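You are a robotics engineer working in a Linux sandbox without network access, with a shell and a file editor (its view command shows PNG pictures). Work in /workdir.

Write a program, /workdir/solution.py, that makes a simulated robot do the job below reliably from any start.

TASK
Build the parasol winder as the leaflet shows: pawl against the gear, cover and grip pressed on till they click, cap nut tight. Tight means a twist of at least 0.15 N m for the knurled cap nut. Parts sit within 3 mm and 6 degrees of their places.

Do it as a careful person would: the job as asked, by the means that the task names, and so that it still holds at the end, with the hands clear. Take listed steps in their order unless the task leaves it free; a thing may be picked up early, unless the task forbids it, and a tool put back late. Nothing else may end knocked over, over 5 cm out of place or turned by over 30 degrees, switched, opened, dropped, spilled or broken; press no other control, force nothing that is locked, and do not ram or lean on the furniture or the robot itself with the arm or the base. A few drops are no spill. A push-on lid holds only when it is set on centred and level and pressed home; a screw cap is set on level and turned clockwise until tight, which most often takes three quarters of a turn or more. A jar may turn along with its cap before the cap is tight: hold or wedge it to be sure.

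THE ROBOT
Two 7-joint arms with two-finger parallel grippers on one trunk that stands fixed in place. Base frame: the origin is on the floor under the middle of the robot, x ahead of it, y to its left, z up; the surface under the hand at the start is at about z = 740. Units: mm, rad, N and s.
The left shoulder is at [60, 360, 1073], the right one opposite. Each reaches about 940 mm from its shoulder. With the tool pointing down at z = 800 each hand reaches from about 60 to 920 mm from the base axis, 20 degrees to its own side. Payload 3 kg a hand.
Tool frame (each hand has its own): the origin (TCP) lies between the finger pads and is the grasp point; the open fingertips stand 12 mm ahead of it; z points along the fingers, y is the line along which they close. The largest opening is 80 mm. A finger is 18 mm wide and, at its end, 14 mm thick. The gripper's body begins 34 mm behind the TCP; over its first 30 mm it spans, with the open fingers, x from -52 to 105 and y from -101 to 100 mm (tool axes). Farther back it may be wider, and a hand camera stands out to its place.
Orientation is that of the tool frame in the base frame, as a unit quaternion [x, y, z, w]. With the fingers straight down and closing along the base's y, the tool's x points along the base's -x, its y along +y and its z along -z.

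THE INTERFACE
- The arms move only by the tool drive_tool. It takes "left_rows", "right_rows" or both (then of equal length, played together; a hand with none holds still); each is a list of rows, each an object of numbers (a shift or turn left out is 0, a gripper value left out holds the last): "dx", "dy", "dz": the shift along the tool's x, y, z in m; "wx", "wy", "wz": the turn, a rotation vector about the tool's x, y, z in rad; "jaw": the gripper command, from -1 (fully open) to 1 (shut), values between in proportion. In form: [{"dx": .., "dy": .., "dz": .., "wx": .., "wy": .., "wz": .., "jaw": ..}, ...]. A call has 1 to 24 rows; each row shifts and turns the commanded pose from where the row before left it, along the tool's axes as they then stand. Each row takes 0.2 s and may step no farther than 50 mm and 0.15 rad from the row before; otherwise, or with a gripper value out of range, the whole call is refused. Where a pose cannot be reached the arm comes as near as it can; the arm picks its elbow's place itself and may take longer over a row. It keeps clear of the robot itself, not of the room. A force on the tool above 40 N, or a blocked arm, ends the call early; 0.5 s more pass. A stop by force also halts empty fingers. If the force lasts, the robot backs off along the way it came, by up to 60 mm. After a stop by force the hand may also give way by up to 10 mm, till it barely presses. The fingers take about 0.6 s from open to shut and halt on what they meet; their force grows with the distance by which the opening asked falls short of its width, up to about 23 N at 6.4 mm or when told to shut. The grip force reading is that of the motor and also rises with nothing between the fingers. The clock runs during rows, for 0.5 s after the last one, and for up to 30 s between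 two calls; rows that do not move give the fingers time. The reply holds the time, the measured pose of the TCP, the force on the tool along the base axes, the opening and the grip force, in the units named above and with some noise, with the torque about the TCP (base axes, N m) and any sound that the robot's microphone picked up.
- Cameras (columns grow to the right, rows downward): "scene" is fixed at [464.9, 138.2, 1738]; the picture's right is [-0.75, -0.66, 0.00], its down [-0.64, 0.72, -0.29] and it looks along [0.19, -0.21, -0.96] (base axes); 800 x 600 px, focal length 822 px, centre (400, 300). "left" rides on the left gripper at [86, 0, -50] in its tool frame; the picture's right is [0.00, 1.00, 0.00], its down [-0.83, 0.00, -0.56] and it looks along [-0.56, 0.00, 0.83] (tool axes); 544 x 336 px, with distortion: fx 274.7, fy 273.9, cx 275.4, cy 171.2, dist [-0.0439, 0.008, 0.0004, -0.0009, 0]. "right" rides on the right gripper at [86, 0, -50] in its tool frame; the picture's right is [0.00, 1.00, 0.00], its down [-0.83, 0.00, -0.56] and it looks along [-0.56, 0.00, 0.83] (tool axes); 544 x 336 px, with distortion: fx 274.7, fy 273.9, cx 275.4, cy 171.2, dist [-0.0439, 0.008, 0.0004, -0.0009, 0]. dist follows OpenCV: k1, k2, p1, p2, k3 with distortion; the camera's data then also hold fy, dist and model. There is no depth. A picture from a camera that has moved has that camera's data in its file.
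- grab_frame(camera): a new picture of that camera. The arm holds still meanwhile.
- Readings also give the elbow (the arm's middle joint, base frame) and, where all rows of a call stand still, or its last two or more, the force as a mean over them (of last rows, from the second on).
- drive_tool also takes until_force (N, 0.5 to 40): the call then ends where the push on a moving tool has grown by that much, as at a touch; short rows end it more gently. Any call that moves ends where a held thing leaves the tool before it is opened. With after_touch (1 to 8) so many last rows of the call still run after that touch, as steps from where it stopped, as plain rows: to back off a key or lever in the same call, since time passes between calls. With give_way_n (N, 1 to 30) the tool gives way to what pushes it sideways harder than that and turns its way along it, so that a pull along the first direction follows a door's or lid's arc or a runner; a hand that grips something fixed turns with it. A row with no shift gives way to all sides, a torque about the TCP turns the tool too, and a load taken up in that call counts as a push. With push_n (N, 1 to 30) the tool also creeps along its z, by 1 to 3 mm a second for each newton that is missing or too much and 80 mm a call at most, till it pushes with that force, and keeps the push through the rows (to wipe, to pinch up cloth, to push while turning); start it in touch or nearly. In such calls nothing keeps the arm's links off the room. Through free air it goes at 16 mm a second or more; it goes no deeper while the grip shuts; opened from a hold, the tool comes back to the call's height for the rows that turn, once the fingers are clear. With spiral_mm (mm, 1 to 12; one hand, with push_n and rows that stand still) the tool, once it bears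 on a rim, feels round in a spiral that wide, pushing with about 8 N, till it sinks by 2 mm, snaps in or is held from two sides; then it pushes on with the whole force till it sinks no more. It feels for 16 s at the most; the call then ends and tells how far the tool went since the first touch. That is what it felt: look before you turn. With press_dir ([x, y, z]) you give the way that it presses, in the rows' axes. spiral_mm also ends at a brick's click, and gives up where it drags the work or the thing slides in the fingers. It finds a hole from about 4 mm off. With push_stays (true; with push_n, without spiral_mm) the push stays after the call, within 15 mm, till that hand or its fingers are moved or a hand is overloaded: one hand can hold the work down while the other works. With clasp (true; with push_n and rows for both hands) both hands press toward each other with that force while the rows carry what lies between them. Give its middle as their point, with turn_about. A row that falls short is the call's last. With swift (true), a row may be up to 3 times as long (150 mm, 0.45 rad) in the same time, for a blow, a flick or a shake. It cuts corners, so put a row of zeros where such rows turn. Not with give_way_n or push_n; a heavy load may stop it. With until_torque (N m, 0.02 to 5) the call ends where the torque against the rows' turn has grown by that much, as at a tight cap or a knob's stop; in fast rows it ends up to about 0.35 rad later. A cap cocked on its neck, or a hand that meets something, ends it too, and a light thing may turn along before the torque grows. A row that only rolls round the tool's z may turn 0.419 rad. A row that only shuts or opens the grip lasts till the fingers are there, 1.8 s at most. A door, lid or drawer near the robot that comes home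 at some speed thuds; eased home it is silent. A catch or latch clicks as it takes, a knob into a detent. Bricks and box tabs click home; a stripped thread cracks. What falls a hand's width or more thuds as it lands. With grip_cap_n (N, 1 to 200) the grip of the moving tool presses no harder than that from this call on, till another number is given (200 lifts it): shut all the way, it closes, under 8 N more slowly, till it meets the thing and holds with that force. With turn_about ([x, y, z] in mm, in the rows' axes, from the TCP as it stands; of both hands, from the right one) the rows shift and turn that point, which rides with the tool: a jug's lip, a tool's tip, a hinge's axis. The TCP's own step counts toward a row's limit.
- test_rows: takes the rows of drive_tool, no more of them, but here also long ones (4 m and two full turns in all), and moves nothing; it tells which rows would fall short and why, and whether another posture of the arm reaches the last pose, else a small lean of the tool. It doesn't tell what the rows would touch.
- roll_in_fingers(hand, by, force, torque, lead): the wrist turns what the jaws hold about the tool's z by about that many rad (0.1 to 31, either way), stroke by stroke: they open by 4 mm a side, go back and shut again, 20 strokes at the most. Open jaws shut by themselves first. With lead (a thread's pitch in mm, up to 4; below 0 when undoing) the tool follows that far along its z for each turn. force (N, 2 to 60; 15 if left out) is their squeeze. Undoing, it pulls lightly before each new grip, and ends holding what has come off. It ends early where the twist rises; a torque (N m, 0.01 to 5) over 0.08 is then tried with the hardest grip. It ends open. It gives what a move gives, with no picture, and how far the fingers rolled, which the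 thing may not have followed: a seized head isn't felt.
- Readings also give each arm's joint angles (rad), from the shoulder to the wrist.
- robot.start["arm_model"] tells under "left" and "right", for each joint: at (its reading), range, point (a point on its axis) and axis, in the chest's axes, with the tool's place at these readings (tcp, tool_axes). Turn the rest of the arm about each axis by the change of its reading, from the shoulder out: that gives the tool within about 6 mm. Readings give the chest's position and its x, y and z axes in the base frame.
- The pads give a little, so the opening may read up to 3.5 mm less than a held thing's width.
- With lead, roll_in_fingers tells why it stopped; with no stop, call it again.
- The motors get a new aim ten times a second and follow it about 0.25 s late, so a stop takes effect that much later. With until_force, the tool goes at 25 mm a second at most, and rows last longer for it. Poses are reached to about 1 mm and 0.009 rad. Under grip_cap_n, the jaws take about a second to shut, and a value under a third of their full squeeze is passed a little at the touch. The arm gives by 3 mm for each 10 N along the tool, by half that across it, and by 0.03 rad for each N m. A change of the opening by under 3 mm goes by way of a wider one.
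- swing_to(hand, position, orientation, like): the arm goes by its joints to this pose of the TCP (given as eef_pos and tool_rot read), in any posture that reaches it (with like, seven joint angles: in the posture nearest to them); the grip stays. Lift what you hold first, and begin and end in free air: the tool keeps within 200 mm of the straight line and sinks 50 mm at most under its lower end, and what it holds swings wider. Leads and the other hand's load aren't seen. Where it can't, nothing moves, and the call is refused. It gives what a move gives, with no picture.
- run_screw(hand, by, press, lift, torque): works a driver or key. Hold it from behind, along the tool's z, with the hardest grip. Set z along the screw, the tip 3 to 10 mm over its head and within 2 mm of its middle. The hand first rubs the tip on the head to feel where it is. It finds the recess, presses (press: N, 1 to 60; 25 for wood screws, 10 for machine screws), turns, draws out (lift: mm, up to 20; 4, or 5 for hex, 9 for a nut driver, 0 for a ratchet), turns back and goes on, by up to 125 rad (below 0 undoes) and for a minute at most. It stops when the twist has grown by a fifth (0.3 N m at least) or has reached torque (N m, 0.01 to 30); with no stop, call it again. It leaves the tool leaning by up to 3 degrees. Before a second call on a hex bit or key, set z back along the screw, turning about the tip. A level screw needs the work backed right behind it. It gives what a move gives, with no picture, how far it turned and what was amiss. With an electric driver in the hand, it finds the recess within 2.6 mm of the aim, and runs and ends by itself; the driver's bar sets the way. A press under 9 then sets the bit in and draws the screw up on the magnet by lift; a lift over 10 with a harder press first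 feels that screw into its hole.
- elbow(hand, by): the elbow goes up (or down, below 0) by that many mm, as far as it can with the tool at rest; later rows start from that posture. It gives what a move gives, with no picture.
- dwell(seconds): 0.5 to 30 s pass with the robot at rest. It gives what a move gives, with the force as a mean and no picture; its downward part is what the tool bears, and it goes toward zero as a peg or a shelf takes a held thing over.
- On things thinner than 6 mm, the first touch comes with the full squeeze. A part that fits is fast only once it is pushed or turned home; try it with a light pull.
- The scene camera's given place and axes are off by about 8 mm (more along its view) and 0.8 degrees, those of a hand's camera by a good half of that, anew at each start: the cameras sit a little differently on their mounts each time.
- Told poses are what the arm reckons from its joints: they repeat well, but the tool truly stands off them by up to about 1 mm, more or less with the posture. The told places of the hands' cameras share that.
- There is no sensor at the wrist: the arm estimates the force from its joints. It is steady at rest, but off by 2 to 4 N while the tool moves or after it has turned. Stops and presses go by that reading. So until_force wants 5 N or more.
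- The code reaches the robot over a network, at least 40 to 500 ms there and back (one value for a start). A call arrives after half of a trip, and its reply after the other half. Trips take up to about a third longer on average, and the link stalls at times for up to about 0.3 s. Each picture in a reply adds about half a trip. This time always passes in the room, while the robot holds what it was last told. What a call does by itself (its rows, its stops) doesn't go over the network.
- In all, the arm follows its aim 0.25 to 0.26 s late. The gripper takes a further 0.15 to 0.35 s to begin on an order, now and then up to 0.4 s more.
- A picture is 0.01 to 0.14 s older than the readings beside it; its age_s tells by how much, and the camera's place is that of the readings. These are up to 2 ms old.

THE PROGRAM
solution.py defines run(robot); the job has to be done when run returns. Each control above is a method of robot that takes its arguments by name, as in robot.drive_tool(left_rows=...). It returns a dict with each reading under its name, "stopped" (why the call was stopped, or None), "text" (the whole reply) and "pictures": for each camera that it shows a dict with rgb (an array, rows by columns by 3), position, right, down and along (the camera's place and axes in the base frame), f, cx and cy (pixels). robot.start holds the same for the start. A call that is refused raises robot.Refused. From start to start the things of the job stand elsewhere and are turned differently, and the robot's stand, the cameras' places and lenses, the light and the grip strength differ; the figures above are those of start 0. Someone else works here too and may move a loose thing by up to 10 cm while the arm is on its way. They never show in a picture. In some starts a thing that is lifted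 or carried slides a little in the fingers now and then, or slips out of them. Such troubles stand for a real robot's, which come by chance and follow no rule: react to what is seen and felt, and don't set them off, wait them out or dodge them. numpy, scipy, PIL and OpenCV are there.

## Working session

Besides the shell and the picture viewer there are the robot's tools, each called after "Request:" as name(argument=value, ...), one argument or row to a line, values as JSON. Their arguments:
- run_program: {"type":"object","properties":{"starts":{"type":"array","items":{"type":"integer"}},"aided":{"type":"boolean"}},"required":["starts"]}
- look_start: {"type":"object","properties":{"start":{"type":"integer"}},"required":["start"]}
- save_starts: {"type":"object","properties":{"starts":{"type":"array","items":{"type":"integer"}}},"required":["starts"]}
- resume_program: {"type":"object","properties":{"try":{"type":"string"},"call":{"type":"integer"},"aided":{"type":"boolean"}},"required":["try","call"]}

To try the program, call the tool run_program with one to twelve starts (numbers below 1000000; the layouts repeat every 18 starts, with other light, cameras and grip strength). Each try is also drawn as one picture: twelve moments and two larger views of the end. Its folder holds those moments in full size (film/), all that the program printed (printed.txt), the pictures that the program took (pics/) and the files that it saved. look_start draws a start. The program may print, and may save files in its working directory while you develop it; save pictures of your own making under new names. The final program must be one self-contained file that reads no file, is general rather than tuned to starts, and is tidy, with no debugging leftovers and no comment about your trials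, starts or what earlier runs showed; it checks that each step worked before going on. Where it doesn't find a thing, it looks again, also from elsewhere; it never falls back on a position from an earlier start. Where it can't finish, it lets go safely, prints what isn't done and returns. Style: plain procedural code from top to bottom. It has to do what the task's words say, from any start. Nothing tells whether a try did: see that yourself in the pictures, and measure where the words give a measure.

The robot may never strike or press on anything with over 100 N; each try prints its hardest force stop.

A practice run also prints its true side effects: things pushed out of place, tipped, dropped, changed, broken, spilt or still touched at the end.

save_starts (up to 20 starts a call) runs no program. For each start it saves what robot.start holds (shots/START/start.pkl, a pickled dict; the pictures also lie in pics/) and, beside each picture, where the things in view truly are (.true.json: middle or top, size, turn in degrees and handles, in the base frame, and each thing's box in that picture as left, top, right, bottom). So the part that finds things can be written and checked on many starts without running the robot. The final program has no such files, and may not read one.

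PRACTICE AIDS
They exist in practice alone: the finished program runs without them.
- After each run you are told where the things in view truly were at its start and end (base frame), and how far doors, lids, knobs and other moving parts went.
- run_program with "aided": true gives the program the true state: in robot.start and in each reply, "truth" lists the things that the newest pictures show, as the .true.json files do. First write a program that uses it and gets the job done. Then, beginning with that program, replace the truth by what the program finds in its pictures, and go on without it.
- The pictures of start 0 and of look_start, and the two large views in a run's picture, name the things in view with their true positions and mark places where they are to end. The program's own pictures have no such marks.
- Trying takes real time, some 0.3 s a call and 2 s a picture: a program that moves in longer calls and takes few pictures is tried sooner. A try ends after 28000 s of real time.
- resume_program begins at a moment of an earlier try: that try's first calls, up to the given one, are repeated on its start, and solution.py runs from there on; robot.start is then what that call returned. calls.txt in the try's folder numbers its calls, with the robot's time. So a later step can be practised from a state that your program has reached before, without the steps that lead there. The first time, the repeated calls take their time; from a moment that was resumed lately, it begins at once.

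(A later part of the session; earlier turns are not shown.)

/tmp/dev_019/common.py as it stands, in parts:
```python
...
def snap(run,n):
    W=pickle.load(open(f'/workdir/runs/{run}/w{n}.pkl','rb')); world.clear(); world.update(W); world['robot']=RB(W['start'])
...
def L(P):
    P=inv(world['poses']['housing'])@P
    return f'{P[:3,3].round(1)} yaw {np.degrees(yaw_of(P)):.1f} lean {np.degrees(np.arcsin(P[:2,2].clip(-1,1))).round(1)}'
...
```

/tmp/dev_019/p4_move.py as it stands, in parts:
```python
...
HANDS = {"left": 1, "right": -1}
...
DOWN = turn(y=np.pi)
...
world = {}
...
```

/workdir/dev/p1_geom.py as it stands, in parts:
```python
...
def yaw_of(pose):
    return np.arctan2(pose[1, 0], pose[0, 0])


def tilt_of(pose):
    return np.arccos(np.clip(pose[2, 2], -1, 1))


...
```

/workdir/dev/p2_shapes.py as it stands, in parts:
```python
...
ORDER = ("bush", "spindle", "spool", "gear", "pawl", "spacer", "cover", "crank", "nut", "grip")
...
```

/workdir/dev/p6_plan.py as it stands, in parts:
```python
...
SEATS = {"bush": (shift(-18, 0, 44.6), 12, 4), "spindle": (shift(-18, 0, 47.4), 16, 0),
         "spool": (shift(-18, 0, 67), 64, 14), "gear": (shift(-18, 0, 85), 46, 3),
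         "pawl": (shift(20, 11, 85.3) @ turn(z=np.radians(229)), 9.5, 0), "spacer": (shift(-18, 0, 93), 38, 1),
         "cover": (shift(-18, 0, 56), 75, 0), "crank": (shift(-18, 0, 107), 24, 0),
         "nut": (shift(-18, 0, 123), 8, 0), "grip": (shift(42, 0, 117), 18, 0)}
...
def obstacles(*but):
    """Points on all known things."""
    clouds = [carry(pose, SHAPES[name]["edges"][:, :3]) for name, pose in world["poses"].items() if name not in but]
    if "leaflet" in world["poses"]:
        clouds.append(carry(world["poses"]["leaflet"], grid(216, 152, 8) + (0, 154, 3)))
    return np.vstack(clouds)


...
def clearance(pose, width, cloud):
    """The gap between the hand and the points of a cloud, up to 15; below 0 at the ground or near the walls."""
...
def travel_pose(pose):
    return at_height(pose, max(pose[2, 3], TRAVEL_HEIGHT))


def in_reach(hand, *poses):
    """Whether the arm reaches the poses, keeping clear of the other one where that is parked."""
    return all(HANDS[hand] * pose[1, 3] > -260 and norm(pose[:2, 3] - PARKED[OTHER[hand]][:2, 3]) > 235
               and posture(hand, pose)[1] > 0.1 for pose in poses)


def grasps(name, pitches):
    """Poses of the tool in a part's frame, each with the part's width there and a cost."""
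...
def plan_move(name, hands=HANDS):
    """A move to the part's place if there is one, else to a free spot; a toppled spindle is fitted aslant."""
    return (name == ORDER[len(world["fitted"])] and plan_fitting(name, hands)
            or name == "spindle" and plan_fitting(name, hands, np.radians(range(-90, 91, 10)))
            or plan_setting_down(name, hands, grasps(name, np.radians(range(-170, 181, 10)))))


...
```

```bash
cd /workdir; cat dev/p6_plan.py dev/p7_look.py
```

```text
# ---------------------------------------------------------------- planning

# The ways to hold each part: its width there, the place along its x, the heights between which
# the pads touch it, and the hand's possible turns in degrees.
ANY_TURN, TOOTH_GAPS, RIBS = range(0, 360, 15), range(15, 360, 30), range(0, 360, 18)
HOLDS = {"bush": [(24, 0, 12, 18.6, ANY_TURN), (16, 0, 0, 7, ANY_TURN)],
         "spindle": [(11, 0, 48, 72, range(0, 360, 60)), (12, 0, 54, 61, ANY_TURN), (12, 0, 36, 43, ANY_TURN),
                     (10, 0, 2, 8, ANY_TURN)],
         "spool": [(38, 0, 8, 18, ANY_TURN), (38, 0, 12, 18, ANY_TURN)],
         "gear": [(40, 0, 1.5, 8, TOOTH_GAPS), (40, 0, 3.5, 8, TOOTH_GAPS), (40, 0, 0, 4.5, TOOTH_GAPS)],
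         "pawl": [(14, -1, 2, 9, (0, 180)), (14, -1, 4, 9, (0, 180))],
         "spacer": [(23, 0, 4, 14, ANY_TURN), (23, 0, 8, 14, ANY_TURN), (23, 0, 0, 6, ANY_TURN)],
         "cover": [(58, 14, 34, 43, (0, 180))] + [(58, x, 15, 27, (0, 180)) for x in (-22, 58)],
         "crank": [(24, 0, 4, 16, (-20, 0, 20, 160, 180, 200)), (24, 0, 11.2, 16, ANY_TURN),
                   (8, 60.3, 14, 27, ANY_TURN), (8, 60.3, 18.5, 22.5, (90, 270))],
         "nut": [(26, 0, 2, 10, RIBS), (26, 0, 5, 10, RIBS), (26, 0, 0, 6, RIBS)],
         "grip": [(22, 0, 14, 38, ANY_TURN), (22, 0, 26, 38, ANY_TURN), (22, 0, 15, 22, ANY_TURN),
                  (22, 0, 2, 9, ANY_TURN)]}
# Each part's place on the housing, and how far above it the part first meets the others and is let go.
SEATS = {"bush": (shift(-18, 0, 44.6), 12, 4), "spindle": (shift(-18, 0, 47.4), 16, 0),
         "spool": (shift(-18, 0, 67), 64, 14), "gear": (shift(-18, 0, 85), 46, 3),
         "pawl": (shift(20, 11, 85.3) @ turn(z=np.radians(229)), 9.5, 0), "spacer": (shift(-18, 0, 93), 38, 1),
         "cover": (shift(-18, 0, 56), 75, 0), "crank": (shift(-18, 0, 107), 24, 0),
         "nut": (shift(-18, 0, 123), 8, 0), "grip": (shift(42, 0, 117), 18, 0)}
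# How far above its place a part may stand once it is set on.
PROUD = dict.fromkeys(ORDER, 2.0) | {"nut": 10.0}
KEYED = ("spool", "gear", "crank")
# The hand behind its fingers as boxes: palm, back, wrist, the block on one side, the camera and its stalk on the other.
HAND_BODY = np.array([[(-22, -102, -60), (22, 102, -34)], [(-31, -104, -160), (31, 104, -60)],
                      [(-50, -50, -220), (50, 50, -98)], [(-55, -20, -98), (-22, 20, -42)],
                      [(68, -18, -86), (107, 18, -48)], [(22, -10, -98), (80, 10, -70)]], float)
TRAVEL_HEIGHT = TABLE_HEIGHT + 205
PARKED = {hand: hand_pose((390, side * 370, TABLE_HEIGHT + 260)) for hand, side in HANDS.items()}


def obstacles(*but):
    """Points on all known things."""
    clouds = [carry(pose, SHAPES[name]["edges"][:, :3]) for name, pose in world["poses"].items() if name not in but]
    if "leaflet" in world["poses"]:
        clouds.append(carry(world["poses"]["leaflet"], grid(216, 152, 8) + (0, 154, 3)))
    return np.vstack(clouds)


def hand_boxes(width):
    return np.vstack([finger_boxes(width), HAND_BODY])


def clearance(pose, width, cloud):
    """The gap between the hand and the points of a cloud, up to 15; below 0 at the ground or near the walls."""
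    boxes = hand_boxes(width)
    corners = carry(pose, box_corners(boxes))
    x, y, _ = carry(inv(world["poses"]["board"]), corners).T
    if (corners[..., 2] - ground(corners)).min() < 0.3 or abs(x).max() > 555 or y.max() > 365:
        return -1.0
    points = carry(inv(pose), cloud[cloud[:, 2] > corners[..., 2].min() - 0.3])
    points = points[norm(points[:, :2], axis=1) < 125, None]
    return norm(np.maximum(np.maximum(boxes[:, 0] - points, points - boxes[:, 1]), 0), axis=2).min(initial=15)


def fits_hand(name, grasp, width):
    """Whether a part stays out of the open fingers and the body of the hand."""
    boxes, points = hand_boxes(width + 6), carry(inv(grasp), SHAPES[name]["skin"])[:, None]
    return not ((points > boxes[:, 0]) & (points < boxes[:, 1])).all(2).any()


def travel_pose(pose):
    return at_height(pose, max(pose[2, 3], TRAVEL_HEIGHT))


def in_reach(hand, *poses):
    """Whether the arm reaches the poses, keeping clear of the other one where that is parked."""
    return all(HANDS[hand] * pose[1, 3] > -260 and norm(pose[:2, 3] - PARKED[OTHER[hand]][:2, 3]) > 235
               and posture(hand, pose)[1] > 0.1 for pose in poses)


def grasps(name, pitches):
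    """Poses of the tool in a part's frame, each with the part's width there and a cost."""
    rise = world["poses"][name][2, :2]
    for width, x, low, high, turns in HOLDS[name]:
        for spin in np.radians(turns) + (np.arctan2(rise[1], rise[0]) if turns is ANY_TURN else 0):
            for pitch in pitches:
                grasp = hand_pose((x, 0, (low + high) / 2), spin, pitch) @ shift(z=(high - low) / 2 - 12)
                yield grasp, width, 2 * abs(pitch) + 4 / (high - low)


def rough_grasps(name):
    """As grasps, but from any side, for a part that lies awkwardly; it squares itself between the pads."""
    pose, shape = world["poses"][name], SHAPES[name]
    for yaw, pitch, side in product(np.radians(ANY_TURN), np.arange(-0.36, 1, 0.12), (0, -1, 1)):
        grasp = inv(pose) @ hand_pose(carry(pose, shape["skin"].mean(0)), yaw, pitch)
        grasp = grasp @ shift(side * max(6, np.ptp(carry(inv(grasp), shape["skin"])[:, 0]) / 4))
        points = carry(inv(grasp), shape["edges"][:, :3])
        x, y, z = points[abs(points[:, 0]) < 10].T
        for depth in (3.8, *np.maximum(min(np.ptp(z), 24) * np.array([0.55, 0.75]), 4)):
            held = z < z.min() + depth
            width = np.ptp(y[held])
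            taper = width - np.ptp(y[z < z.min() + depth - 2.5])
            slant = width - np.ptp(y[held & (abs(x) < abs(x[held]).min() + 3)])
            if width < 70 and taper < 1.5:
                yield (grasp @ shift(0, y[held].min() + width / 2, z.min() + depth - 12), width,
                       2 * abs(pitch) + abs(side) + slant / 3 + 12 / depth)


def alike(name, pose):
    """The poses that look the same as this one."""
    count = FOLDS[name] or 24
    return [pose @ turn(z=2 * np.pi * k / count) for k in range(count)]


def strain(hand, pose):
    """How far a pose is from the hand's easiest: on its own side, fingers down, wrist in mid range."""
    twist = wrist_yaw(hand, pose) - bearing(hand, pose) + HANDS[hand] * np.pi / 4
    return 0.03 * twist ** 2 + tilt_of(pose @ DOWN) + max(0, -HANDS[hand] * pose[1, 3]) / 300


def plan(name, hands, holds, goals_for):
    """The easiest way to move a part, or None; goals_for gives the poses to which a hold may bring it, with costs."""
    cloud, options = obstacles(name), []
    for grasp, width, cost in holds:
        pose = world["poses"][name] @ grasp
        room = clearance(pose, width + 6, cloud) if pose[2, 2] < -0.4 and fits_hand(name, grasp, width) else 0
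        goals = list(goals_for(grasp, width)) if room > 1.5 else []
        for hand in hands if goals else ():
            effort = cost + strain(hand, pose) + 5 / room
            options.append((effort + min(extra for _, extra in goals), effort, goals, {
                "name": name, "hand": hand, "grasp": grasp, "width": width, "opening": width + 6 + min(room - 1.5, 8)}))
    least, best = np.inf, None
    for bound, effort, goals, move in sorted(options, key=lambda option: option[0]):
        hand, grasp, pose = move["hand"], move["grasp"], world["poses"][name] @ move["grasp"]
        if bound + 0.5 > least:
            break
        for goal, extra in goals if in_reach(hand, pose, travel_pose(pose)) else ():
            end = goal @ grasp
            total = effort + extra + strain(hand, end)
            room = clearance(end, move["width"] + 6, cloud) if total + 0.3 < least else 0
            if room > 1 and total + 5 / room < least and in_reach(hand, end, travel_pose(end)):
                least, best = total + 5 / room, dict(move, goal=goal, aside=False)
    return best


def plan_fitting(name, hands, pitches=(0, -0.17, 0.17, -0.35, 0.35)):
    """A move to the part's place, with the hand close enough to the bore to push the part home."""
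    seat, _, drop = SEATS[name]
    goals = [(goal, 0) for goal in alike(name, world["poses"]["housing"] @ shift(z=drop) @ seat)]
    return plan(name, hands, grasps(name, pitches), lambda grasp, _: goals if grasp[0, 3] < 25 else [])


def free_spot(name):
    """A flat place within easy reach of both hands that has room round it."""
    radius = SHAPES[name]["span"] / 2
    spots = carry(world["poses"]["board"], grid(270, 170, 15) - (0, 50, 0))
    spots = spots[abs(beyond_board(spots).max(1)) > radius + 20]
    room = spatial.KDTree(obstacles(name, "board")[:, :2]).query(spots[:, :2])[0]
    return spots[(np.minimum(room, radius + 90) - norm(spots[:, :2] - (520, 0), axis=1) / 8).argmax()]


def tipping_angle(name, axes):
    """How far a part that rests with these axes can lean towards +x and still fall back."""
    leans = np.arange(0, 1.5, 0.03)
    x, _, z = carry(axes, SHAPES[name]["skin"] - SHAPES[name]["skin"].mean(0)).T
    heights = (np.outer(np.sin(leans), x) - np.outer(np.cos(leans), z)).max(1)
    before_fall = np.cumprod(heights > np.maximum.accumulate(heights) - 0.5)
    return leans[(heights * before_fall).argmax()]


def ways_to_rest(name, spot, grasp, width):
    """Poses in which a held part may be let go at a spot, with their costs; upright is best, but for the spindle.

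    Where the hand cannot set the part down flat, the part leans a little, or is let go just above the ground.
    """
    floor, hand = ground(spot) + 1, carry(grasp, box_corners(hand_boxes(width + 6)))
    for rest in [np.eye(4)] * (name != "spindle") + TOPPLED[name]:
        if FOLDS[name] != 1:
            rest = rest @ turn(z=-np.pi / 2 - np.arctan2(grasp[1, 2], grasp[0, 2]))
        rest = turn(z=-np.arctan2((rest @ grasp)[1, 2], (rest @ grasp)[0, 2])) @ rest
        tipping = min(tipping_angle(name, turn(z=aside) @ rest) for aside in (-0.6, -0.3, 0, 0.3, 0.6))
        for share in (0, 0.25, 0.5, 0.75):
            goal = set_down(name, turn(y=share * tipping) @ rest, spot, floor)
            fall = max(0, floor - carry(goal, hand)[..., 2].min())
            if fall < np.clip(40 * tipping ** 2, 18, 30) and (goal @ grasp)[2, 2] < -0.3:
                for yaw in np.radians(ANY_TURN[::2]):
                    yield about(spot, turn(z=yaw)) @ shift(z=fall) @ goal, 10 * tilt_of(rest) + 4 * share + fall / 5


def plan_setting_down(name, hands, holds):
    spot = free_spot(name)
    move = plan(name, hands, holds, lambda grasp, width: ways_to_rest(name, spot, grasp, width))
    return move and dict(move, aside=True)


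def plan_move(name, hands=HANDS):
    """A move to the part's place if there is one, else to a free spot; a toppled spindle is fitted aslant."""
    return (name == ORDER[len(world["fitted"])] and plan_fitting(name, hands)
            or name == "spindle" and plan_fitting(name, hands, np.radians(range(-90, 91, 10)))
            or plan_setting_down(name, hands, grasps(name, np.radians(range(-170, 181, 10)))))


def plan_rough_move(name):
    return plan_setting_down(name, HANDS, rough_grasps(name))


def in_the_way(name, planner):
    """A loose part that keeps the hands from this one, or None."""
    poses, middle = dict(world["poses"]), carry(world["poses"][name], SHAPES[name]["middle"])
    gaps = {other: norm(carry(pose, SHAPES[other]["skin"]) - middle, axis=1).min()
            for other, pose in poses.items() if other in ORDER and other not in world["fitted"] + [name]}
    blocking = None
    for other in sorted(gaps, key=gaps.get):
        if gaps[other] < 120 and not blocking:
            del world["poses"][other]
            blocking = planner(name) and other
    world["poses"] = poses
    return blocking


def aimed(place, distance, yaw, pitch):
    """The tool pose at which its camera looks at a place."""
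    return hand_pose(place, yaw, pitch) @ shift(*-carry(CAMERA, distance * UP))


def outlooks(hand, place, yaw, others=(), spread=0.6, used=()):
    """Two new poses, one on each side of a yaw, from which a hand's camera sees a place past the others."""
    cloud, poses = obstacles(), []
    for side in (-1, 1):
        tries = [(abs(aside - spread) + 2 * abs(pitch) + distance / 40, aimed(place, distance, yaw + side * aside, pitch))
                 for aside in np.arange(-2.4, 3, 0.3) for pitch in (0, 0.35, -0.3) for distance in (135, 165, 200)]
        for _, pose in sorted(tries, key=lambda entry: entry[0]):
            eye = carry(pose, CAMERA[:3, 3])
            if (all(norm(eye - carry(other, CAMERA[:3, 3])) > 70 for other in (*poses, *used))
                    and clearance(shift(z=-12) @ pose, 80, cloud) >= 15
                    and not any(hidden(shape, carry(inv(at), place + grid(8, 8, 8)), carry(inv(at), eye)).any()
                                for shape, at in others) and in_reach(hand, pose, travel_pose(pose))):
                poses.append(pose)
                break
    return poses


# ---------------------------------------------------------------- looking round

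def look(hand, holding=False):
    rest()
    picture = command("grab_frame", camera=hand)["pictures"][hand]
    return dict(make_view(picture, reading(hand, "gripper_width") + 8 * holding, world["mount"][hand]), hand=hand)


def travel(hand, pose):
    """Goes up, across and down to a pose; a held part is carried slowly."""
    above, over = travel_pose(world["aim"][hand]), travel_pose(pose)
    if world["held"]:
        arrived = go(hand, above, over, pose, step=30)
        check_hold()
    else:
        arrived = ((above[2, 3] < world["aim"][hand][2, 3] + 16 or go(hand, above, step=30)) and swing(hand, over)
                   and (over[2, 3] < pose[2, 3] + 0.1 or go(hand, pose, step=30)))
    require(arrived, f"the {hand} hand did not get where it should")


def rise(hand):
    if tool(hand)[2, 3] < TRAVEL_HEIGHT - 5:
        go(hand, shift(z=25) @ world["aim"][hand] if world["held"] else world["aim"][hand] @ shift(z=-25), step=6)
        go(hand, travel_pose(world["aim"][hand]), step=25)


def park(hand):
    if norm(tool(hand)[:3, 3] - PARKED[hand][:3, 3]) > 20:
        travel(hand, PARKED[hand])


def take_turn(hand):
    """Parks the other hand, and puts the winder where this hand's camera and joints reckon it to be."""
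    park(OTHER[hand])
    if hand in world["housing"]:
        change = world["housing"][hand] @ inv(world["poses"]["housing"])
        for name in FIXED + tuple(world["fitted"]):
            world["poses"][name] = change @ world["poses"][name]


def views_from(hand, poses):
    take_turn(hand)
    if reading(hand, "gripper_width") < 75:
        rise(hand)
        open_to(hand, 80)
    views = []
    for pose in poses:
        if in_reach(hand, pose):
            travel(hand, pose)
            views.append(look(hand))
    return views


def survey():
    """Views of the whole table, by each hand of its own side, and from another direction each time."""
    yaw = (0, 0.9, -0.6, 1.8)[world["surveys"] % 4]
    world["surveys"] += 1
    spots = [(400, 290), (520, 290), (640, 290), (750, 290), (750, 90), (640, 90), (500, 90), (360, 90)]
    return [view for hand, side in HANDS.items() for view in views_from(hand, [
        hand_pose((x, side * y, TABLE_HEIGHT + 190), -side * yaw, 0.1 * (x < 700)) for x, y in spots])]


def find_winder():
    """Finds the board, the housing and the leaflet, calibrates both hand cameras, and gives the survey's views."""
    views = []
    for _ in range(3):
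        views += survey()
        world["grey"] = {hand: table_hue([view for view in views if view["hand"] == hand]) for hand in HANDS}
        housing = find_board(views)
        if housing is not None:
            break
    require(housing is not None, "the board was not found")
    for hand, side in HANDS.items():
        for aside in (0, 0.25, -0.25):
            around = views_from(hand, [
                aimed(carry(housing, 50 * UP), distance, -side * (yaw + aside), pitch) for yaw, pitch, distance in
                [(-0.6, 0, 150), (0.3, -0.25, 180), (1.3, 0, 150), (2.0, 0.45, 160), (2.9, 0, 150)]])
            world["mount"][hand], seen, quality = calibrate(around, housing)
            if quality > 0.28:
                break
        require(quality > 0.22, "the housing was not recognised")
        world["poses"].update(dict.fromkeys(FIXED, seen))
        housing = world["housing"][hand] = seen
    views = [mounted(view, world["mount"][view["hand"]]) for view in views]
    leaflet = find_leaflet(views)
    if leaflet is not None:
        world["poses"]["leaflet"] = leaflet
    return [without_board_edges(view) for view in views]


def find_parts(views, names):
    for name in COLOURS:
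        if name in names:
            matches = detect(views, name, False)
            if matches and matches[0][0] > 0.25:
                world["poses"][name] = matches[0][1]


def locate(hand, name, yaw):
    """Measures a loose part from close by, and from further round unless it clearly stands; its score, 0 if gone."""
    known, views, used = world["poses"][name], [], []
    place = carry(known, SHAPES[name]["middle"])
    for spread in (0.6, 1.6):
        around = outlooks(hand, place, yaw, things_but(name, place, 80), spread, used)
        used += around
        views += [without_board_edges(view) for view in views_from(hand, around)]
        score, pose = search(views, name, place, 9, True, HAND_SHADOW, [known])
        if score > 0.38 and tilt_of(pose) < 0.05:
            break
    if score < 0.26:
        del world["poses"][name]
        return 0
    if name in ("spool", "cover"):
        pose = (turned_as_its_bore if name == "spool" else turned_as_its_hole)(views, pose)
    world["poses"][name] = pose
    return score


def nearer_hand(pose):
    return "left" if pose[1, 3] > 0 else "right"


def find_again(name):
    """Surveys the table anew, and looks closely at whatever may be the part."""
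    for _ in range(4):
        views = [without_board_edges(view) for view in survey()]
        best, found = 0, None
        for score, pose in detect(views, name, True)[:4]:
            if score > 0.15 and best < 0.36:
                world["poses"][name] = pose
                score = locate(nearer_hand(pose), name, 0)
                if score > best:
                    best, found = score, world["poses"][name]
        if best:
            world["poses"][name] = found
            return
        others = set(ORDER) - {name, *world["fitted"]}
        for other in others:
            world["poses"].pop(other, None)
        find_parts(views, others)
    raise LookupError(f"the {name} was not found")


def inspect(hand, name):
    """Looks for a part at or above its place, and at the spindle; gives how much too high it sits, or infinity."""
    take_turn(hand)
    seat = world["poses"]["housing"] @ SEATS[name][0]
    place = carry(seat, SHAPES[name]["middle"])
    world["poses"].setdefault(name, shift(z=SEATS[name][1] / 2) @ seat)
    views = views_from(hand, outlooks(hand, place + 15 * UP * (place[2] < seat[2, 3] + 10), 0))
    score, pose = pose_on_winder(views, name, seat)
    if score < 0.28:
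        if name not in world["fitted"]:
            del world["poses"][name]
        return np.inf
    world["poses"][name] = pose
    if "spindle" in world["fitted"] and name not in ("nut", "grip"):
        world["poses"]["spindle"] = refine(views, SHAPES["spindle"], world["poses"]["spindle"],
                                           (0.5, 0.5, 0.2, 0.01, 0.01, 0.05), others=things_but("spindle", place))
    return pose[2, 3] - seat[2, 3]
```

```bash
cd /workdir; cat dev/p8_hold.py dev/p9_work.py; cat dev/sum dev/show; cat dev/common.py
```

```text
# ---------------------------------------------------------------- handling

def check_hold():
    move = world["held"]
    width = reading(move["hand"], "gripper_width")
    if width < 0.8:
        world["held"] = None
    require(width >= 0.8 and (move["aside"] or abs(width - move["width"]) < 3), f"the {move['name']} slipped in or from the fingers")


def take_hold(move, force=200):
    """Closes the fingers on a part, after a last look whether it is still there."""
    hand, name = move["hand"], move["name"]
    take_turn(hand)
    pose = world["poses"][name]
    open_to(hand, move["opening"])
    travel(hand, shift(z=45) @ pose @ move["grasp"])
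    view, shape = look(hand), SHAPES[name]
    there = agreement([view], shape, refine([view], shape, pose, (1, 1, 0.3, 0.003, 0.003, 0.03)))
    require(there > 0.15, f"the {name} has moved")
    if not go(hand, pose @ move["grasp"], step=4, until_force=10):
        go(hand, shift(z=1) @ tool(hand))
    rest()
    require(norm((inv(pose @ move["grasp"]) @ tool(hand))[:3, 3]) < 4, f"something is in the way to the {name}")
    drive(hand, [{"jaw": 1}], grip_cap_n=min(force, 6))
    drive(hand, [{"jaw": 1}, STILL], grip_cap_n=force)
    width, least = reading(hand, "gripper_width"), 0.8 if move["aside"] else move["width"] - 4.5
    require(least < width < move["width"] + 2.5, f"the {name} was not grasped")
    move["width"] = width


def pick_up(move):
    take_hold(move)
    hand, source = move["hand"], world["poses"].pop(move["name"])
    move.update(source=source, held=inv(tool(hand)) @ source)
    require(go(hand, shift(z=25) @ world["aim"][hand], step=5, until_force=12), f"the {move['name']} did not come up")
    world["held"] = move
    go(hand, travel_pose(world["aim"][hand]), step=25)
    check_hold()


def let_go(hand):
    world["held"] = None
    open_to(hand, reading(hand, "gripper_width") + 7, grip_cap_n=200)
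    rise(hand)


def put_down(move, goal):
    hand, name, pose = move["hand"], move["name"], goal @ inv(move["held"])
    travel(hand, shift(z=14) @ pose)
    go(hand, pose, step=2, until_force=7)
    let_go(hand)
    middle = carry(goal, SHAPES[name]["middle"])
    world["poses"][name] = set_down(name, turn(z=yaw_of(goal)) if tilt_of(goal) < 1.1 else goal, middle, ground(middle))


def clear_hands():
    """Puts a held part back where it came from, and opens and lifts both hands."""
    world["aim"] = {hand: tool(hand) for hand in HANDS}
    move = world["held"]
    if move:
        try:
            rise(move["hand"])
            put_down(move, move["source"])
        except RuntimeError as trouble:
            print(f"The {move['name']} could not be put back: {trouble}.")
    for hand in HANDS:
        let_go(hand)


def target(name, goal):
    """A part's place, moved and turned to where the part that it goes into or onto was last seen."""
    under, point = {"spindle": ("bush", (0, 0, 18)), "grip": ("crank", (60.3, 0, 24))}.get(name, ("spindle", (0, 0, 74)))
    if name in ("bush", "pawl"):
        return goal
    pose = world["poses"][under]
    x, y, _ = carry(pose, point) - goal[:3, 3]
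    return shift(x, y) @ goal @ turn(z=(name in KEYED) * wrap(yaw_of(pose) - yaw_of(goal), np.pi / 3))


def press(hand, force, **options):
    drive(hand, [STILL] * 6, push_n=force, press_dir=(-tool(hand)[2, :3]).tolist(), **options)
    world["aim"][hand] = tool(hand)


def press_till_click(hand, name):
    for force in (6, 9, 12, 16):
        if name not in world["clicked"]:
            press(hand, force)
    return name in world["clicked"]


def take_aim(move, trial):
    """The tool's pose that puts the held part at its place; later trials vary what the camera measures worst."""
    hand, name = move["hand"], move["name"]
    view = look(hand, True)
    check_hold()
    move["held"] = pose_in_hand(view, name, move["held"])
    if name == "grip":
        world["poses"]["crank"] = refine(
            [view], SHAPES["crank"], world["poses"]["crank"], (0.5, 1, 0.05, 0.001, 0.001, 0.03), (9, 7, 5, 4, 3, 2),
            [(SHAPES[name], view["tool"] @ move["held"])], world["poses"]["housing"][:3, :3])
    goal = target(name, move["goal"]) @ turn(z=0.12 * trial * (name in KEYED))
    return goal @ inv(view["tool"] @ move["held"]) @ tool(hand) @ shift(x=1.2 * trial * (name == "grip"))


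def lower(hand, name, height):
    """Lowers the tool to a height, feeling round where the part catches; tells whether the part went home."""
    for _ in range(3):
        go(hand, at_height(world["aim"][hand], height - 2 * (SEATS[name][2] == 0)), step=2, until_force=7)
        check_hold()
        caught = tool(hand)[2, 3] - height
        if caught > PROUD[name] and name not in world["clicked"]:
            press(hand, 8, spiral_mm=3)
        if tool(hand)[2, 3] - height <= PROUD[name] or name in world["clicked"]:
            return name != "cover" or press_till_click(hand, name)
        if tool(hand)[2, 3] - height > caught - 1.5:
            break
    return False


def lower_gently(hand, name, height):
    """As lower, but with no feeling round: that would turn the crank away and lever the cover off."""
    for _ in range(3):
        go(hand, at_height(world["aim"][hand], height - 3), step=1, until_force=5)
        check_hold()
        if name in world["clicked"] or tool(hand)[2, 3] < height + 4:
            return press_till_click(hand, name)
        if tool(hand)[2, 3] > height + 10:
            break
    return False


def insert(move):
    """Brings a held part to its place; where it does not go on, the hand lifts it and aims anew."""
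    hand, name = move["hand"], move["name"]
    _, entry, drop = SEATS[name]
    world["pressed"] = name
    travel(hand, shift(z=entry - drop + 14) @ target(name, move["goal"]) @ inv(move["held"]))
    for trial in (0, 1, -1, 2, -2, 3, -3):
        home = take_aim(move, trial)
        go(hand, shift(z=entry - drop + 4) @ home, step=3, spin=0.05)
        if (lower_gently if name == "grip" else lower)(hand, name, home[2, 3]):
            return
        go(hand, at_height(world["aim"][hand], home[2, 3] + entry - drop + 14), step=3)
        require(name != "grip" or "cover" in world["clicked"], "the cover has sprung off")
    raise RuntimeError(f"the {name} does not go on")


# ---------------------------------------------------------------- the steps of the job

NUT_LEAD = 1.25
# The twist on the crank, in N m, for each mm by which the hand that braces it gives way.
BRACE_STIFFNESS = 0.154


def next_move(name):
    """Measures a part from close by and plans its move; None if no hand gets at it."""
    pose, move = world["poses"][name], plan_move(name)
    hand = move["hand"] if move else nearer_hand(pose)
    yaw = wrist_yaw(hand, pose @ move["grasp"]) if move else 0
    require(locate(hand, name, yaw) > 0, f"the {name} is not where it was seen")
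    return plan_move(name, [hand]) or plan_move(name)


def make_room(name, planner):
    """The move of a loose part that keeps a planner from moving this one, or None."""
    other = in_the_way(name, planner)
    return other and (next_move(other) or plan_rough_move(other))


def is_fitted(hand, name):
    if inspect(hand, name) < PROUD[name]:
        world["fitted"].append(name)
    return name in world["fitted"]


def fit(name):
    """Makes one move towards fitting a part; True once it sits at its place."""
    if name not in world["poses"] and is_fitted("right", name):
        return True
    if name not in world["poses"]:
        find_again(name)
    if name == "grip":
        require(click_home("cover") and inspect("right", "crank") < PROUD["crank"], "the crank is not ready for the grip")
    move = next_move(name) or make_room(name, plan_move) or plan_rough_move(name) or make_room(name, plan_rough_move)
    require(move, f"no hand can get at the {name}")
    pick_up(move)
    if move["aside"]:
        put_down(move, move["goal"])
        return False
    insert(move)
    let_go(move["hand"])
    return is_fitted(move["hand"], name)


def click_home(name):
    """If the cover has sprung off, presses it down again with the fingertips astride the crank."""
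    if name not in world["clicked"]:
        world["pressed"] = name
        take_turn("left")
        touch = world["poses"][name] @ hand_pose((21, 0, 42.6), 0, -0.15) @ shift(z=-12)
        open_to("left", 26)
        travel("left", shift(z=25) @ touch)
        go("left", shift(z=-3) @ touch, step=2, until_force=6)
        press_till_click("left", name)
        rise("left")
    return name in world["clicked"]


def swivel(name, pivot, angle):
    """Takes a fitted part lightly, turns it about an upright axis, and looks at it again."""
    goal = about(pivot, turn(z=angle)) @ world["poses"][name]
    step = inv(world["poses"][name]) @ goal
    move = plan(name, HANDS, grasps(name, (0,)), lambda *_: [(goal, 0)])
    require(move, f"no hand can get at the {name}")
    take_hold(move, 5)
    go(move["hand"], world["aim"][move["hand"]] @ inv(move["grasp"]) @ step @ move["grasp"], step=1, spin=0.03)
    let_go(move["hand"])
    require(inspect(move["hand"], name) < PROUD[name], f"the {name} has left its place")


def turn_into_place(name):
    """Turns the pawl against the gear, or the spindle so that the crank will point along the housing."""
    yaw, leeway = np.radians({"pawl": (220.5, 1.5), "spindle": (0, 3)}[name])
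    error = wrap(yaw_of(inv(world["poses"]["housing"]) @ world["poses"][name]) - yaw, 2 * np.pi / FOLDS[name])
    if abs(error) < leeway:
        return True
    swivel(name, world["poses"][name][:3, 3], -error)
    return False


def line_up(name):
    """Turns the crank by its grip till it points along the housing."""
    housing = world["poses"]["housing"]
    aside = carry(inv(housing) @ world["poses"][name], SHAPES[name]["middle"])[1]
    if abs(aside) < 1.5:
        return True
    swivel(name, carry(housing, SEATS["crank"][0][:3, 3]), -aside / 60)
    return False


def brace_crank():
    """Closes the right hand round the crank's end, so that the spindle cannot turn along with the nut."""
    brace = world["housing"]["right"] @ hand_pose((48, 3.3, 119), np.pi, -1.0)
    take_turn("right")
    open_to("right", 45)
    travel("right", shift(z=40) @ brace)
    require(go("right", brace, step=4, until_force=10), "the crank cannot be braced")
    drive("right", [{"jaw": 1 - width / 40} for width in (35, 27, 22, 19, 16.5)])


def tighten(name):
    """Screws the nut down stroke by stroke with the left hand, till the bracing hand feels it tight."""
    height = inspect("left", name)
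    require(height < PROUD[name], "the nut has left the spindle")
    seated = world["housing"]["left"] @ SEATS[name][0] @ hand_pose((0, 0, 14), 0.8)
    brace_crank()
    open_to("left", 38)
    travel("left", shift(z=height + 30) @ seated)
    require(go("left", shift(z=height) @ seated, step=4, until_force=10), "the nut cannot be reached")
    twists, tight = [0, 0], False
    while len(twists) < 90 and not tight:
        if reading("left", "elbow")[1] > 380:
            command("elbow", hand="left", by=100)
        world["aim"]["left"] = tool("left")
        go("left", shift(z=max(height, -0.5)) @ seated)
        drive("left", [{"jaw": 1}, STILL], grip_cap_n=200)
        require(abs(reading("left", "gripper_width") - 25) < 2.5, "the nut was not grasped")
        slack = tool("right")[:3, 3]
        for _ in range(2):
            drive("left", [{"wz": np.pi / 25, "dz": NUT_LEAD / 50 / 1000}] * 5)
            twists.append(BRACE_STIFFNESS * (slack - tool("right")[:3, 3]) @ world["housing"]["right"][:3, 1])
            height -= NUT_LEAD / 10
            tight = twists[-1] > 0.27 or min(twists[-3:]) > 0.16
            if tight:
                break
        open_to("left", 38)
    world["aim"] = {hand: tool(hand) for hand in HANDS}
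    rise("left")
    park("left")
    open_to("right", 45)
    rise("right")
    return inspect("right", name) < 1.5 and tight


STEPS = ((fit, "bush"), (fit, "spindle"), (turn_into_place, "spindle"), (fit, "spool"), (fit, "gear"),
         (fit, "pawl"), (turn_into_place, "pawl"), (fit, "spacer"), (fit, "cover"), (fit, "crank"), (fit, "nut"),
         (tighten, "nut"), (fit, "grip"), (line_up, "grip"), (click_home, "cover"))


def persist(step, name):
    """Repeats a step until it tells that it is done."""
    for _ in range(15):
        try:
            if step(name):
                return
        except RuntimeError as trouble:
            print(f"Trying again: {trouble}.")
            clear_hands()
    raise RuntimeError("fifteen attempts failed")


def run(robot):
    world.update(robot=robot, reply=robot.start, mount=dict.fromkeys(HANDS, np.eye(4)), housing={}, poses={},
                 fitted=[], clicked=set(), pressed=None, held=None, surveys=0, first_sight={})
    world["aim"] = {hand: tool(hand) for hand in HANDS}
    to_do = list(STEPS)
    try:
        find_parts(find_winder(), ORDER)
        while to_do:
            persist(*to_do[0])
            del to_do[0]
        print("The winder is built.")
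    except (RuntimeError, LookupError) as trouble:
        left = ", ".join(f"{step.__name__.replace('_', ' ')} the {name}" for step, name in to_do)
        print(f"Stopped because {trouble}. Not done: {left}.")
    for hand in HANDS:
        try:
            park(hand)
        except RuntimeError as trouble:
            print(f"Not parked: {trouble}.")
#!/bin/bash
for d in runs/$1*; do r=$(basename $d); echo "## $r"; dev/show $r | grep -a "Trying\|Stopped\|Not parked\|could not\|Traceback\|Error\|twists\|^END\|elbows\|pop\|thud\|crack\|out of reach\|blocked\|above 40" | sed -E 's/<(bush|spool|gear|spacer) [^>]*t[012]> //g; s/(twists [0-9]+) .*(( [-0-9.]+){7})$/\1 ..\2/' | uniq -c | sed -E 's/^ *1 //' | cut -c1-${2:-230}; done
#!/bin/bash
grep -v '^$' runs/$1/printed.txt | sed -E "s/stopped in row [0-9]+ \((left|right) hand\): //g; s/the force on the tool changed by as much as was asked[^']*/TOUCH/; s/it sank and bears again[^']*/SANK/; s/the (left|right) tool went since the first touch/went/; s/'//g"
import pickle,sys,glob,json,time,os
for f in sorted(glob.glob('/workdir/dev/p[0-9]*.py')): exec(compile(open(f).read(),f,'exec'))
np.set_printoptions(precision=2,suppress=True,linewidth=190)
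DATA={int(d.split('start')[1]):d for d in sorted(glob.glob('/workdir/runs/006*')+glob.glob('/workdir/runs/007*'))}
def load(s):
    sh=pickle.load(open(DATA[s]+'/shots.pkl','rb'))
    T={t['name']:t for p in sh for t in p['truth']}
    return sh,T
def overlay(v,shape,T,S=300,g=.7,others=(),pad=8):
    pts,px,n,o=seen_edges(v,shape,T,others)
    if len(px)==0: return np.zeros((S,S,3),np.uint8)
    c=(px.min(0)+px.max(0))/2; h=np.ptp(px,axis=0).max()/2+pad; s=S/2/h
    M=np.array([[-s,0,S/2+s*c[0]],[0,-s,S/2+s*c[1]]])
    a=cv2.warpAffine((255*(v['rgb']/255)**g).astype('u1'),M,(S,S),flags=cv2.INTER_CUBIC)
    for p,oo in zip(px@M[:,:2].T+M[:,2],o): cv2.circle(a,(int(p[0]*8),int(p[1]*8)),5,(0,255,0) if oo else (255,0,255),-1,cv2.LINE_AA,3)
    return a
def sheet(t,n,out='/tmp/m.png'):
    t=list(t)+[np.zeros_like(t[0])]*(-len(t)%n)
    cv2.imwrite(out,np.vstack([np.hstack(t[i:i+n]) for i in range(0,len(t),n)])[...,::-1])
def label(a,s):
    a=np.ascontiguousarray(a); cv2.putText(a,s,(2,12),0,.42,(0,0,0),3); cv2.putText(a,s,(2,12),0,.42,(255,255,0),1); return a
NAMES={'bush':'small white bush','spindle':'winder spindle','spool':'cord spool','gear':'brass ratchet gear','pawl':'red pawl','spacer':'spacer sleeve','cover':'beige winder cover','crank':'crank arm','nut':'knurled cap nut','grip':'grey crank grip'}
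class RB:
    def __init__(s,st): s.start=st
def snap(run,n):
    W=pickle.load(open(f'/workdir/runs/{run}/w{n}.pkl','rb')); world.clear(); world.update(W); world['robot']=RB(W['start'])
def shots(run):
    sh=pickle.load(open(f'/workdir/runs/{run}/shots.pkl','rb')); M={p['hand']:p['mount'] for p in sh}
    return sh
def view_of(p,hold=0): return dict(make_view(p,p['w']+8*hold,world['mount'][p['hand']]),hand=p['hand'])
def L(P):
    P=inv(world['poses']['housing'])@P
    return f'{P[:3,3].round(1)} yaw {np.degrees(yaw_of(P)):.1f} lean {np.degrees(np.arcsin(P[:2,2].clip(-1,1))).round(1)}'
def setup_run(run):
    S=shots(run); world.clear(); last={p['hand']:p for p in S}
    world['mount']={h:last[h]['mount'] for h in last}
    sv={h:[view_of(p) for p in [p for p in S if p['hand']==h and p['tag'].endswith('survey')][:8]] for h in HANDS}
    if sv['left']: world['grey']={h:table_hue(sv[h]) for h in HANDS}
    return S
def true_of(p,n):
    for t in p['truth'] or []:
        if t['name']==NAMES[n]: return t
def crop(p,pt,r=22,S=400):
    v=view_of(p); c=project(v,np.array([pt]))[0]; h=r*275/norm(v['pose'][:3,3]-pt); s=S/2/h
    M=np.array([[-s,0,S/2+s*c[0]],[0,-s,S/2+s*c[1]]]); return cv2.warpAffine((255*(p['rgb']/255)**.7).astype('u1'),M,(S,S),flags=cv2.INTER_CUBIC)
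def surveys_of(S):
    out=[];cur=[]
    for p in S:
        if p['tag'].endswith('survey'):
            if cur and cur[-1]['hand']=='right' and p['hand']=='left': out.append(cur);cur=[]
            cur.append(p)
        elif cur: out.append(cur);cur=[]
    return out+([cur] if cur else [])
```

```bash
cd /workdir; cat > dev/t16.py <<'E'
exec(open('/workdir/dev/common.py').read())
for d in sorted(glob.glob('/workdir/runs/01[89]*')):
    run=os.path.basename(d); ws=sorted(int(os.path.basename(f)[1:-4]) for f in glob.glob(d+'/w*.pkl'))
    if not ws: continue
    snap(run,ws[0]); out=[]
    if world['fitted']: continue
    for n in ORDER:
        if n not in world['poses']: out.append(n+':?'); 
        else:
            t=time.time(); m=plan_move(n)
            out.append(f"{n[:3]}:"+('NONE' if not m else f"{m['hand'][0]}{'A' if m['aside'] else ''} x{m['grasp'][0,3]:.0f} z{m['grasp'][2,3]:.0f} p{tilt_of(m['grasp']@DOWN):.1f}"))
        world['fitted'].append(n); world['poses'][n]=world['poses']['housing']@SEATS[n][0]
    print(run[4:],' | '.join(out),flush=True)
E
export OMP_NUM_THREADS=1 OPENBLAS_NUM_THREADS=1; time python3 dev/t16.py
```

```text
start18 bus:rA x0 z23 p0.5 | spi:r x0 z60 p0.0 | spo:r x-0 z24 p0.0 | gea:r x-0 z16 p0.0 | paw:r x-1 z14 p0.0 | spa:l x-0 z16 p0.0 | cov:l x14 z46 p0.0 | cra:r x0 z16 p0.0 | nut:rA x-3 z-5 p2.6 | gri:r x0 z26 p0.0
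start19 bus:l x-0 z24 p0.0 | spi:r x0 z60 p0.0 | spo:l x0 z24 p0.0 | gea:r x-0 z16 p0.0 | paw:r x-1 z14 p0.0 | spa:l x-0 z16 p0.0 | cov:l x14 z46 p0.0 | cra:r x0 z16 p0.0 | nut:r x0 z14 p0.0 | gri:r x0 z26 p0.0
start20 bus:l x-0 z24 p0.0 | spi:l x0 z60 p0.4 | spo:l x-0 z24 p0.0 | gea:r x-0 z16 p0.0 | paw:r x-1 z14 p0.0 | spa:rA x-0 z17 p0.9 | cov:l x-24 z27 p0.4 | cra:r x-1 z23 p0.2 | nut:rA x-1 z-5 p2.6 | gri:r x0 z26 p0.0
start21 bus:l x-0 z24 p0.0 | spi:r x0 z60 p0.0 | spo:l x-0 z24 p0.0 | gear:? | paw:r x-1 z14 p0.0 | spa:l x-0 z16 p0.0 | cov:l x14 z46 p0.0 | cra:r x0 z23 p0.0 | nut:r x0 z17 p0.0 | gri:r x0 z26 p0.0
start24 bus:l x-0 z24 p0.0 | spi:l x0 z60 p0.0 | spo:l x0 z24 p0.0 | gea:r x-0 z16 p0.0 | paw:r x-1 z14 p0.0 | spa:l x0 z16 p0.0 | cov:l x14 z46 p0.0 | cra:r x0 z16 p0.0 | nut:rA x4 z-5 p2.6 | gri:r x0 z26 p0.0
start26 bus:r x-0 z24 p0.0 | spi:r x0 z60 p0.0 | spo:l x-0 z24 p0.0 | gea:r x2 z15 p0.2 | paw:r x-1 z14 p0.0 | spa:r x-0 z16 p0.0 | cov:l x14 z46 p0.0 | cra:r x0 z16 p0.0 | nut:rA x0 z-5 p2.6 | gri:r x0 z26 p0.0
start28 bus:l x-0 z24 p0.0 | spi:l x0 z60 p0.0 | spo:l x-0 z24 p0.0 | gea:r x-0 z16 p0.0 | paw:r x-1 z14 p0.0 | spa:l x-0 z16 p0.0 | cov:l x14 z46 p0.0 | cra:r x0 z16 p0.0 | nut:r x-0 z14 p0.0 | gri:r x0 z26 p0.0
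start32 bus:l x-0 z24 p0.0 | spi:l x0 z60 p0.0 | spo:l x-0 z24 p0.0 | gea:r x-0 z16 p0.0 | paw:r x-1 z14 p0.0 | spa:l x-0 z16 p0.0 | cov:l x14 z46 p0.0 | cra:l x-0 z16 p0.0 | nut:r x0 z14 p0.0 | gri:r x0 z26 p0.0
start33 bus:l x-0 z24 p0.0 | spi:l x0 z60 p0.0 | spo:r x-0 z24 p0.0 | gea:r x-0 z16 p0.0 | paw:r x-1 z14 p0.0 | spa:l x-0 z16 p0.0 | cov:l x-24 z27 p0.4 | cra:r x0 z23 p0.0 | nut:rA x-3 z-5 p2.6 | gri:r x0 z26 p0.0
start35 bus:r x-0 z24 p0.0 | spi:r x0 z60 p0.0 | spo:r x-0 z24 p0.0 | gea:r x-0 z16 p0.0 | paw:r x-1 z14 p0.0 | spa:l x-0 z20 p0.0 | cov:l x14 z46 p0.0 | cra:r x0 z23 p0.0 | nut:r x-0 z14 p0.0 | gri:r x0 z26 p0.0
real	0m39.734s
user	0m39.529s
sys	0m0.120s
```

```bash
cd /workdir; grep -a "pick cover" runs/01[6-9]*/printed.txt | cut -c1-130; cat > /tmp/a.py <<'E'
exec(open('/workdir/dev/common.py').read())
for run in ('019_start20','019_start33'):
    d='/workdir/runs/'+run; ws=sorted(int(os.path.basename(f)[1:-4]) for f in glob.glob(d+'/w*.pkl'))
    snap(run,ws[0])
    for n in ORDER[:6]: world['fitted'].append(n); world['poses'][n]=world['poses']['housing']@SEATS[n][0]
    print(L(world['poses']['cover']))
    cloud=obstacles('cover')
    for g,w,c in grasps('cover',(0,-.17,.17,-.35,.35)):
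        if g[0,3]>25: continue
        p=world['poses']['cover']@g; e=world['poses']['housing']@SEATS['cover'][0]@g
        print(g[:3,3].round(),round(np.degrees(yaw_of(g))),round(c,2),round(clearance(p,w+6,cloud),1),round(clearance(e,w+6,cloud),1),[(in_reach(h,p,travel_pose(p)),in_reach(h,e,travel_pose(e))) for h in HANDS])
E
export OMP_NUM_THREADS=1 OPENBLAS_NUM_THREADS=1; python3 /tmp/a.py
```

```text
runs/017_start20/printed.txt:pick cover left aside z 46.0 pitch 0.17 yaws -80.0 -90.0 open 14
runs/017_start23/printed.txt:pick cover left fit z 46.0 pitch 0.0 yaws 97.0 -90.0 open 14
runs/017_start29/printed.txt:pick cover left fit z 46.0 pitch 0.0 yaws 64.0 -90.0 open 14
runs/017_start31/printed.txt:pick cover left fit z 46.0 pitch 0.0 yaws -90.0 -90.0 open 14
runs/019_start18/printed.txt:pick cover left fit z 46.0 pitch 0.0 yaws -105.0 -90.0 open 14
runs/019_start19/printed.txt:pick cover left fit z 46.0 pitch 0.0 yaws -195.0 -90.0 open 14
runs/019_start21/printed.txt:pick cover left fit z 46.0 pitch 0.0 yaws 62.0 -90.0 open 14
runs/019_start24/printed.txt:pick cover left fit z 46.0 pitch 0.0 yaws -17.0 -90.0 open 14
runs/019_start26/printed.txt:pick cover left fit z 46.0 pitch 0.0 yaws -90.0 -90.0 open 14
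runs/019_start28/printed.txt:pick cover left fit z 46.0 pitch 0.0 yaws -90.0 -90.0 open 14
runs/019_start32/printed.txt:pick cover left fit z 46.0 pitch 0.0 yaws -24.0 -90.0 open 14
runs/019_start33/printed.txt:pick cover left fit z 46.0 pitch 0.35 yaws -220.0 -90.0 open 14
runs/019_start35/printed.txt:pick cover left fit z 46.0 pitch 0.0 yaws -100.0 -90.0 open 14
[-240.6  136.1   -0.8] yaw 11.2 lean [-0.  -0.1]
[14.  0. 46.] 180 0.44 15.0 5.4 [(False, True), (False, False)]
[13.  0. 46.] 180 0.78 15.0 2.9 [(True, True), (False, False)]
[15.  0. 46.] 180 0.78 15.0 7.7 [(False, True), (False, True)]
[11.  0. 46.] 180 1.14 15.0 1.5 [(True, True), (False, False)]
[17.  0. 46.] 180 1.14 9.4 11.1 [(False, True), (False, True)]
[14. -0. 46.] 0 0.44 15.0 5.4 [(False, False), (False, True)]
[15. -0. 46.] 0 0.78 15.0 7.7 [(False, False), (False, True)]
[13.  0. 46.] 0 0.78 15.0 2.9 [(True, False), (False, True)]
[17. -0. 46.] 0 1.14 9.4 11.1 [(False, False), (False, True)]
[11.  0. 46.] 0 1.14 15.0 1.5 [(True, True), (False, True)]
[-22.   0.  27.] 180 0.33 15.0 0.0 [(True, True), (False, False)]
[-23.   0.  27.] 180 0.67 15.0 0.0 [(True, True), (False, False)]
[-21.   0.  27.] 180 0.67 15.0 0.0 [(False, True), (False, False)]
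[-24.   0.  27.] 180 1.03 15.0 3.9 [(True, True), (False, False)]
[-20.   0.  27.] 180 1.03 15.0 0.0 [(False, True), (False, True)]
[-22.  -0.  27.] 0 0.33 15.0 0.0 [(True, False), (False, True)]
[-21.  -0.  27.] 0 0.67 15.0 0.0 [(False, False), (False, True)]
[-23.   0.  27.] 0 0.67 15.0 0.8 [(True, True), (False, True)]
[-20.  -0.  27.] 0 1.03 15.0 0.0 [(False, False), (False, True)]
[-24.   0.  27.] 0 1.03 15.0 8.8 [(True, True), (False, True)]
[-244.7  103.4   -0.3] yaw -129.7 lean [0.2 0.1]
[14.  0. 46.] 180 0.44 15.0 5.4 [(False, True), (False, False)]
[13.  0. 46.] 180 0.78 15.0 2.9 [(False, True), (False, False)]
[15.  0. 46.] 180 0.78 15.0 7.7 [(False, True), (False, True)]
[11.  0. 46.] 180 1.14 15.0 1.5 [(True, True), (False, False)]
[17.  0. 46.] 180 1.14 15.0 11.1 [(False, True), (False, True)]
[14. -0. 46.] 0 0.44 15.0 5.4 [(True, False), (False, True)]
[15. -0. 46.] 0 0.78 15.0 7.7 [(True, False), (False, True)]
[13.  0. 46.] 0 0.78 15.0 2.9 [(True, False), (False, True)]
[17. -0. 46.] 0 1.14 15.0 11.1 [(True, False), (False, True)]
[11.  0. 46.] 0 1.14 15.0 1.5 [(True, True), (False, True)]
[-22.   0.  27.] 180 0.33 15.0 0.0 [(False, True), (False, False)]
[-23.   0.  27.] 180 0.67 15.0 0.0 [(False, True), (False, False)]
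[-21.   0.  27.] 180 0.67 15.0 0.0 [(False, True), (False, False)]
[-24.   0.  27.] 180 1.03 5.1 3.9 [(True, True), (False, False)]
[-20.   0.  27.] 180 1.03 15.0 0.0 [(False, True), (False, True)]
[-22.  -0.  27.] 0 0.33 15.0 0.0 [(True, False), (False, True)]
[-21.  -0.  27.] 0 0.67 15.0 0.0 [(True, False), (False, True)]
[-23.   0.  27.] 0 0.67 15.0 0.8 [(True, False), (False, True)]
[-20.  -0.  27.] 0 1.03 15.0 0.0 [(True, False), (False, True)]
[-24.   0.  27.] 0 1.03 15.0 8.8 [(True, True), (False, True)]
```

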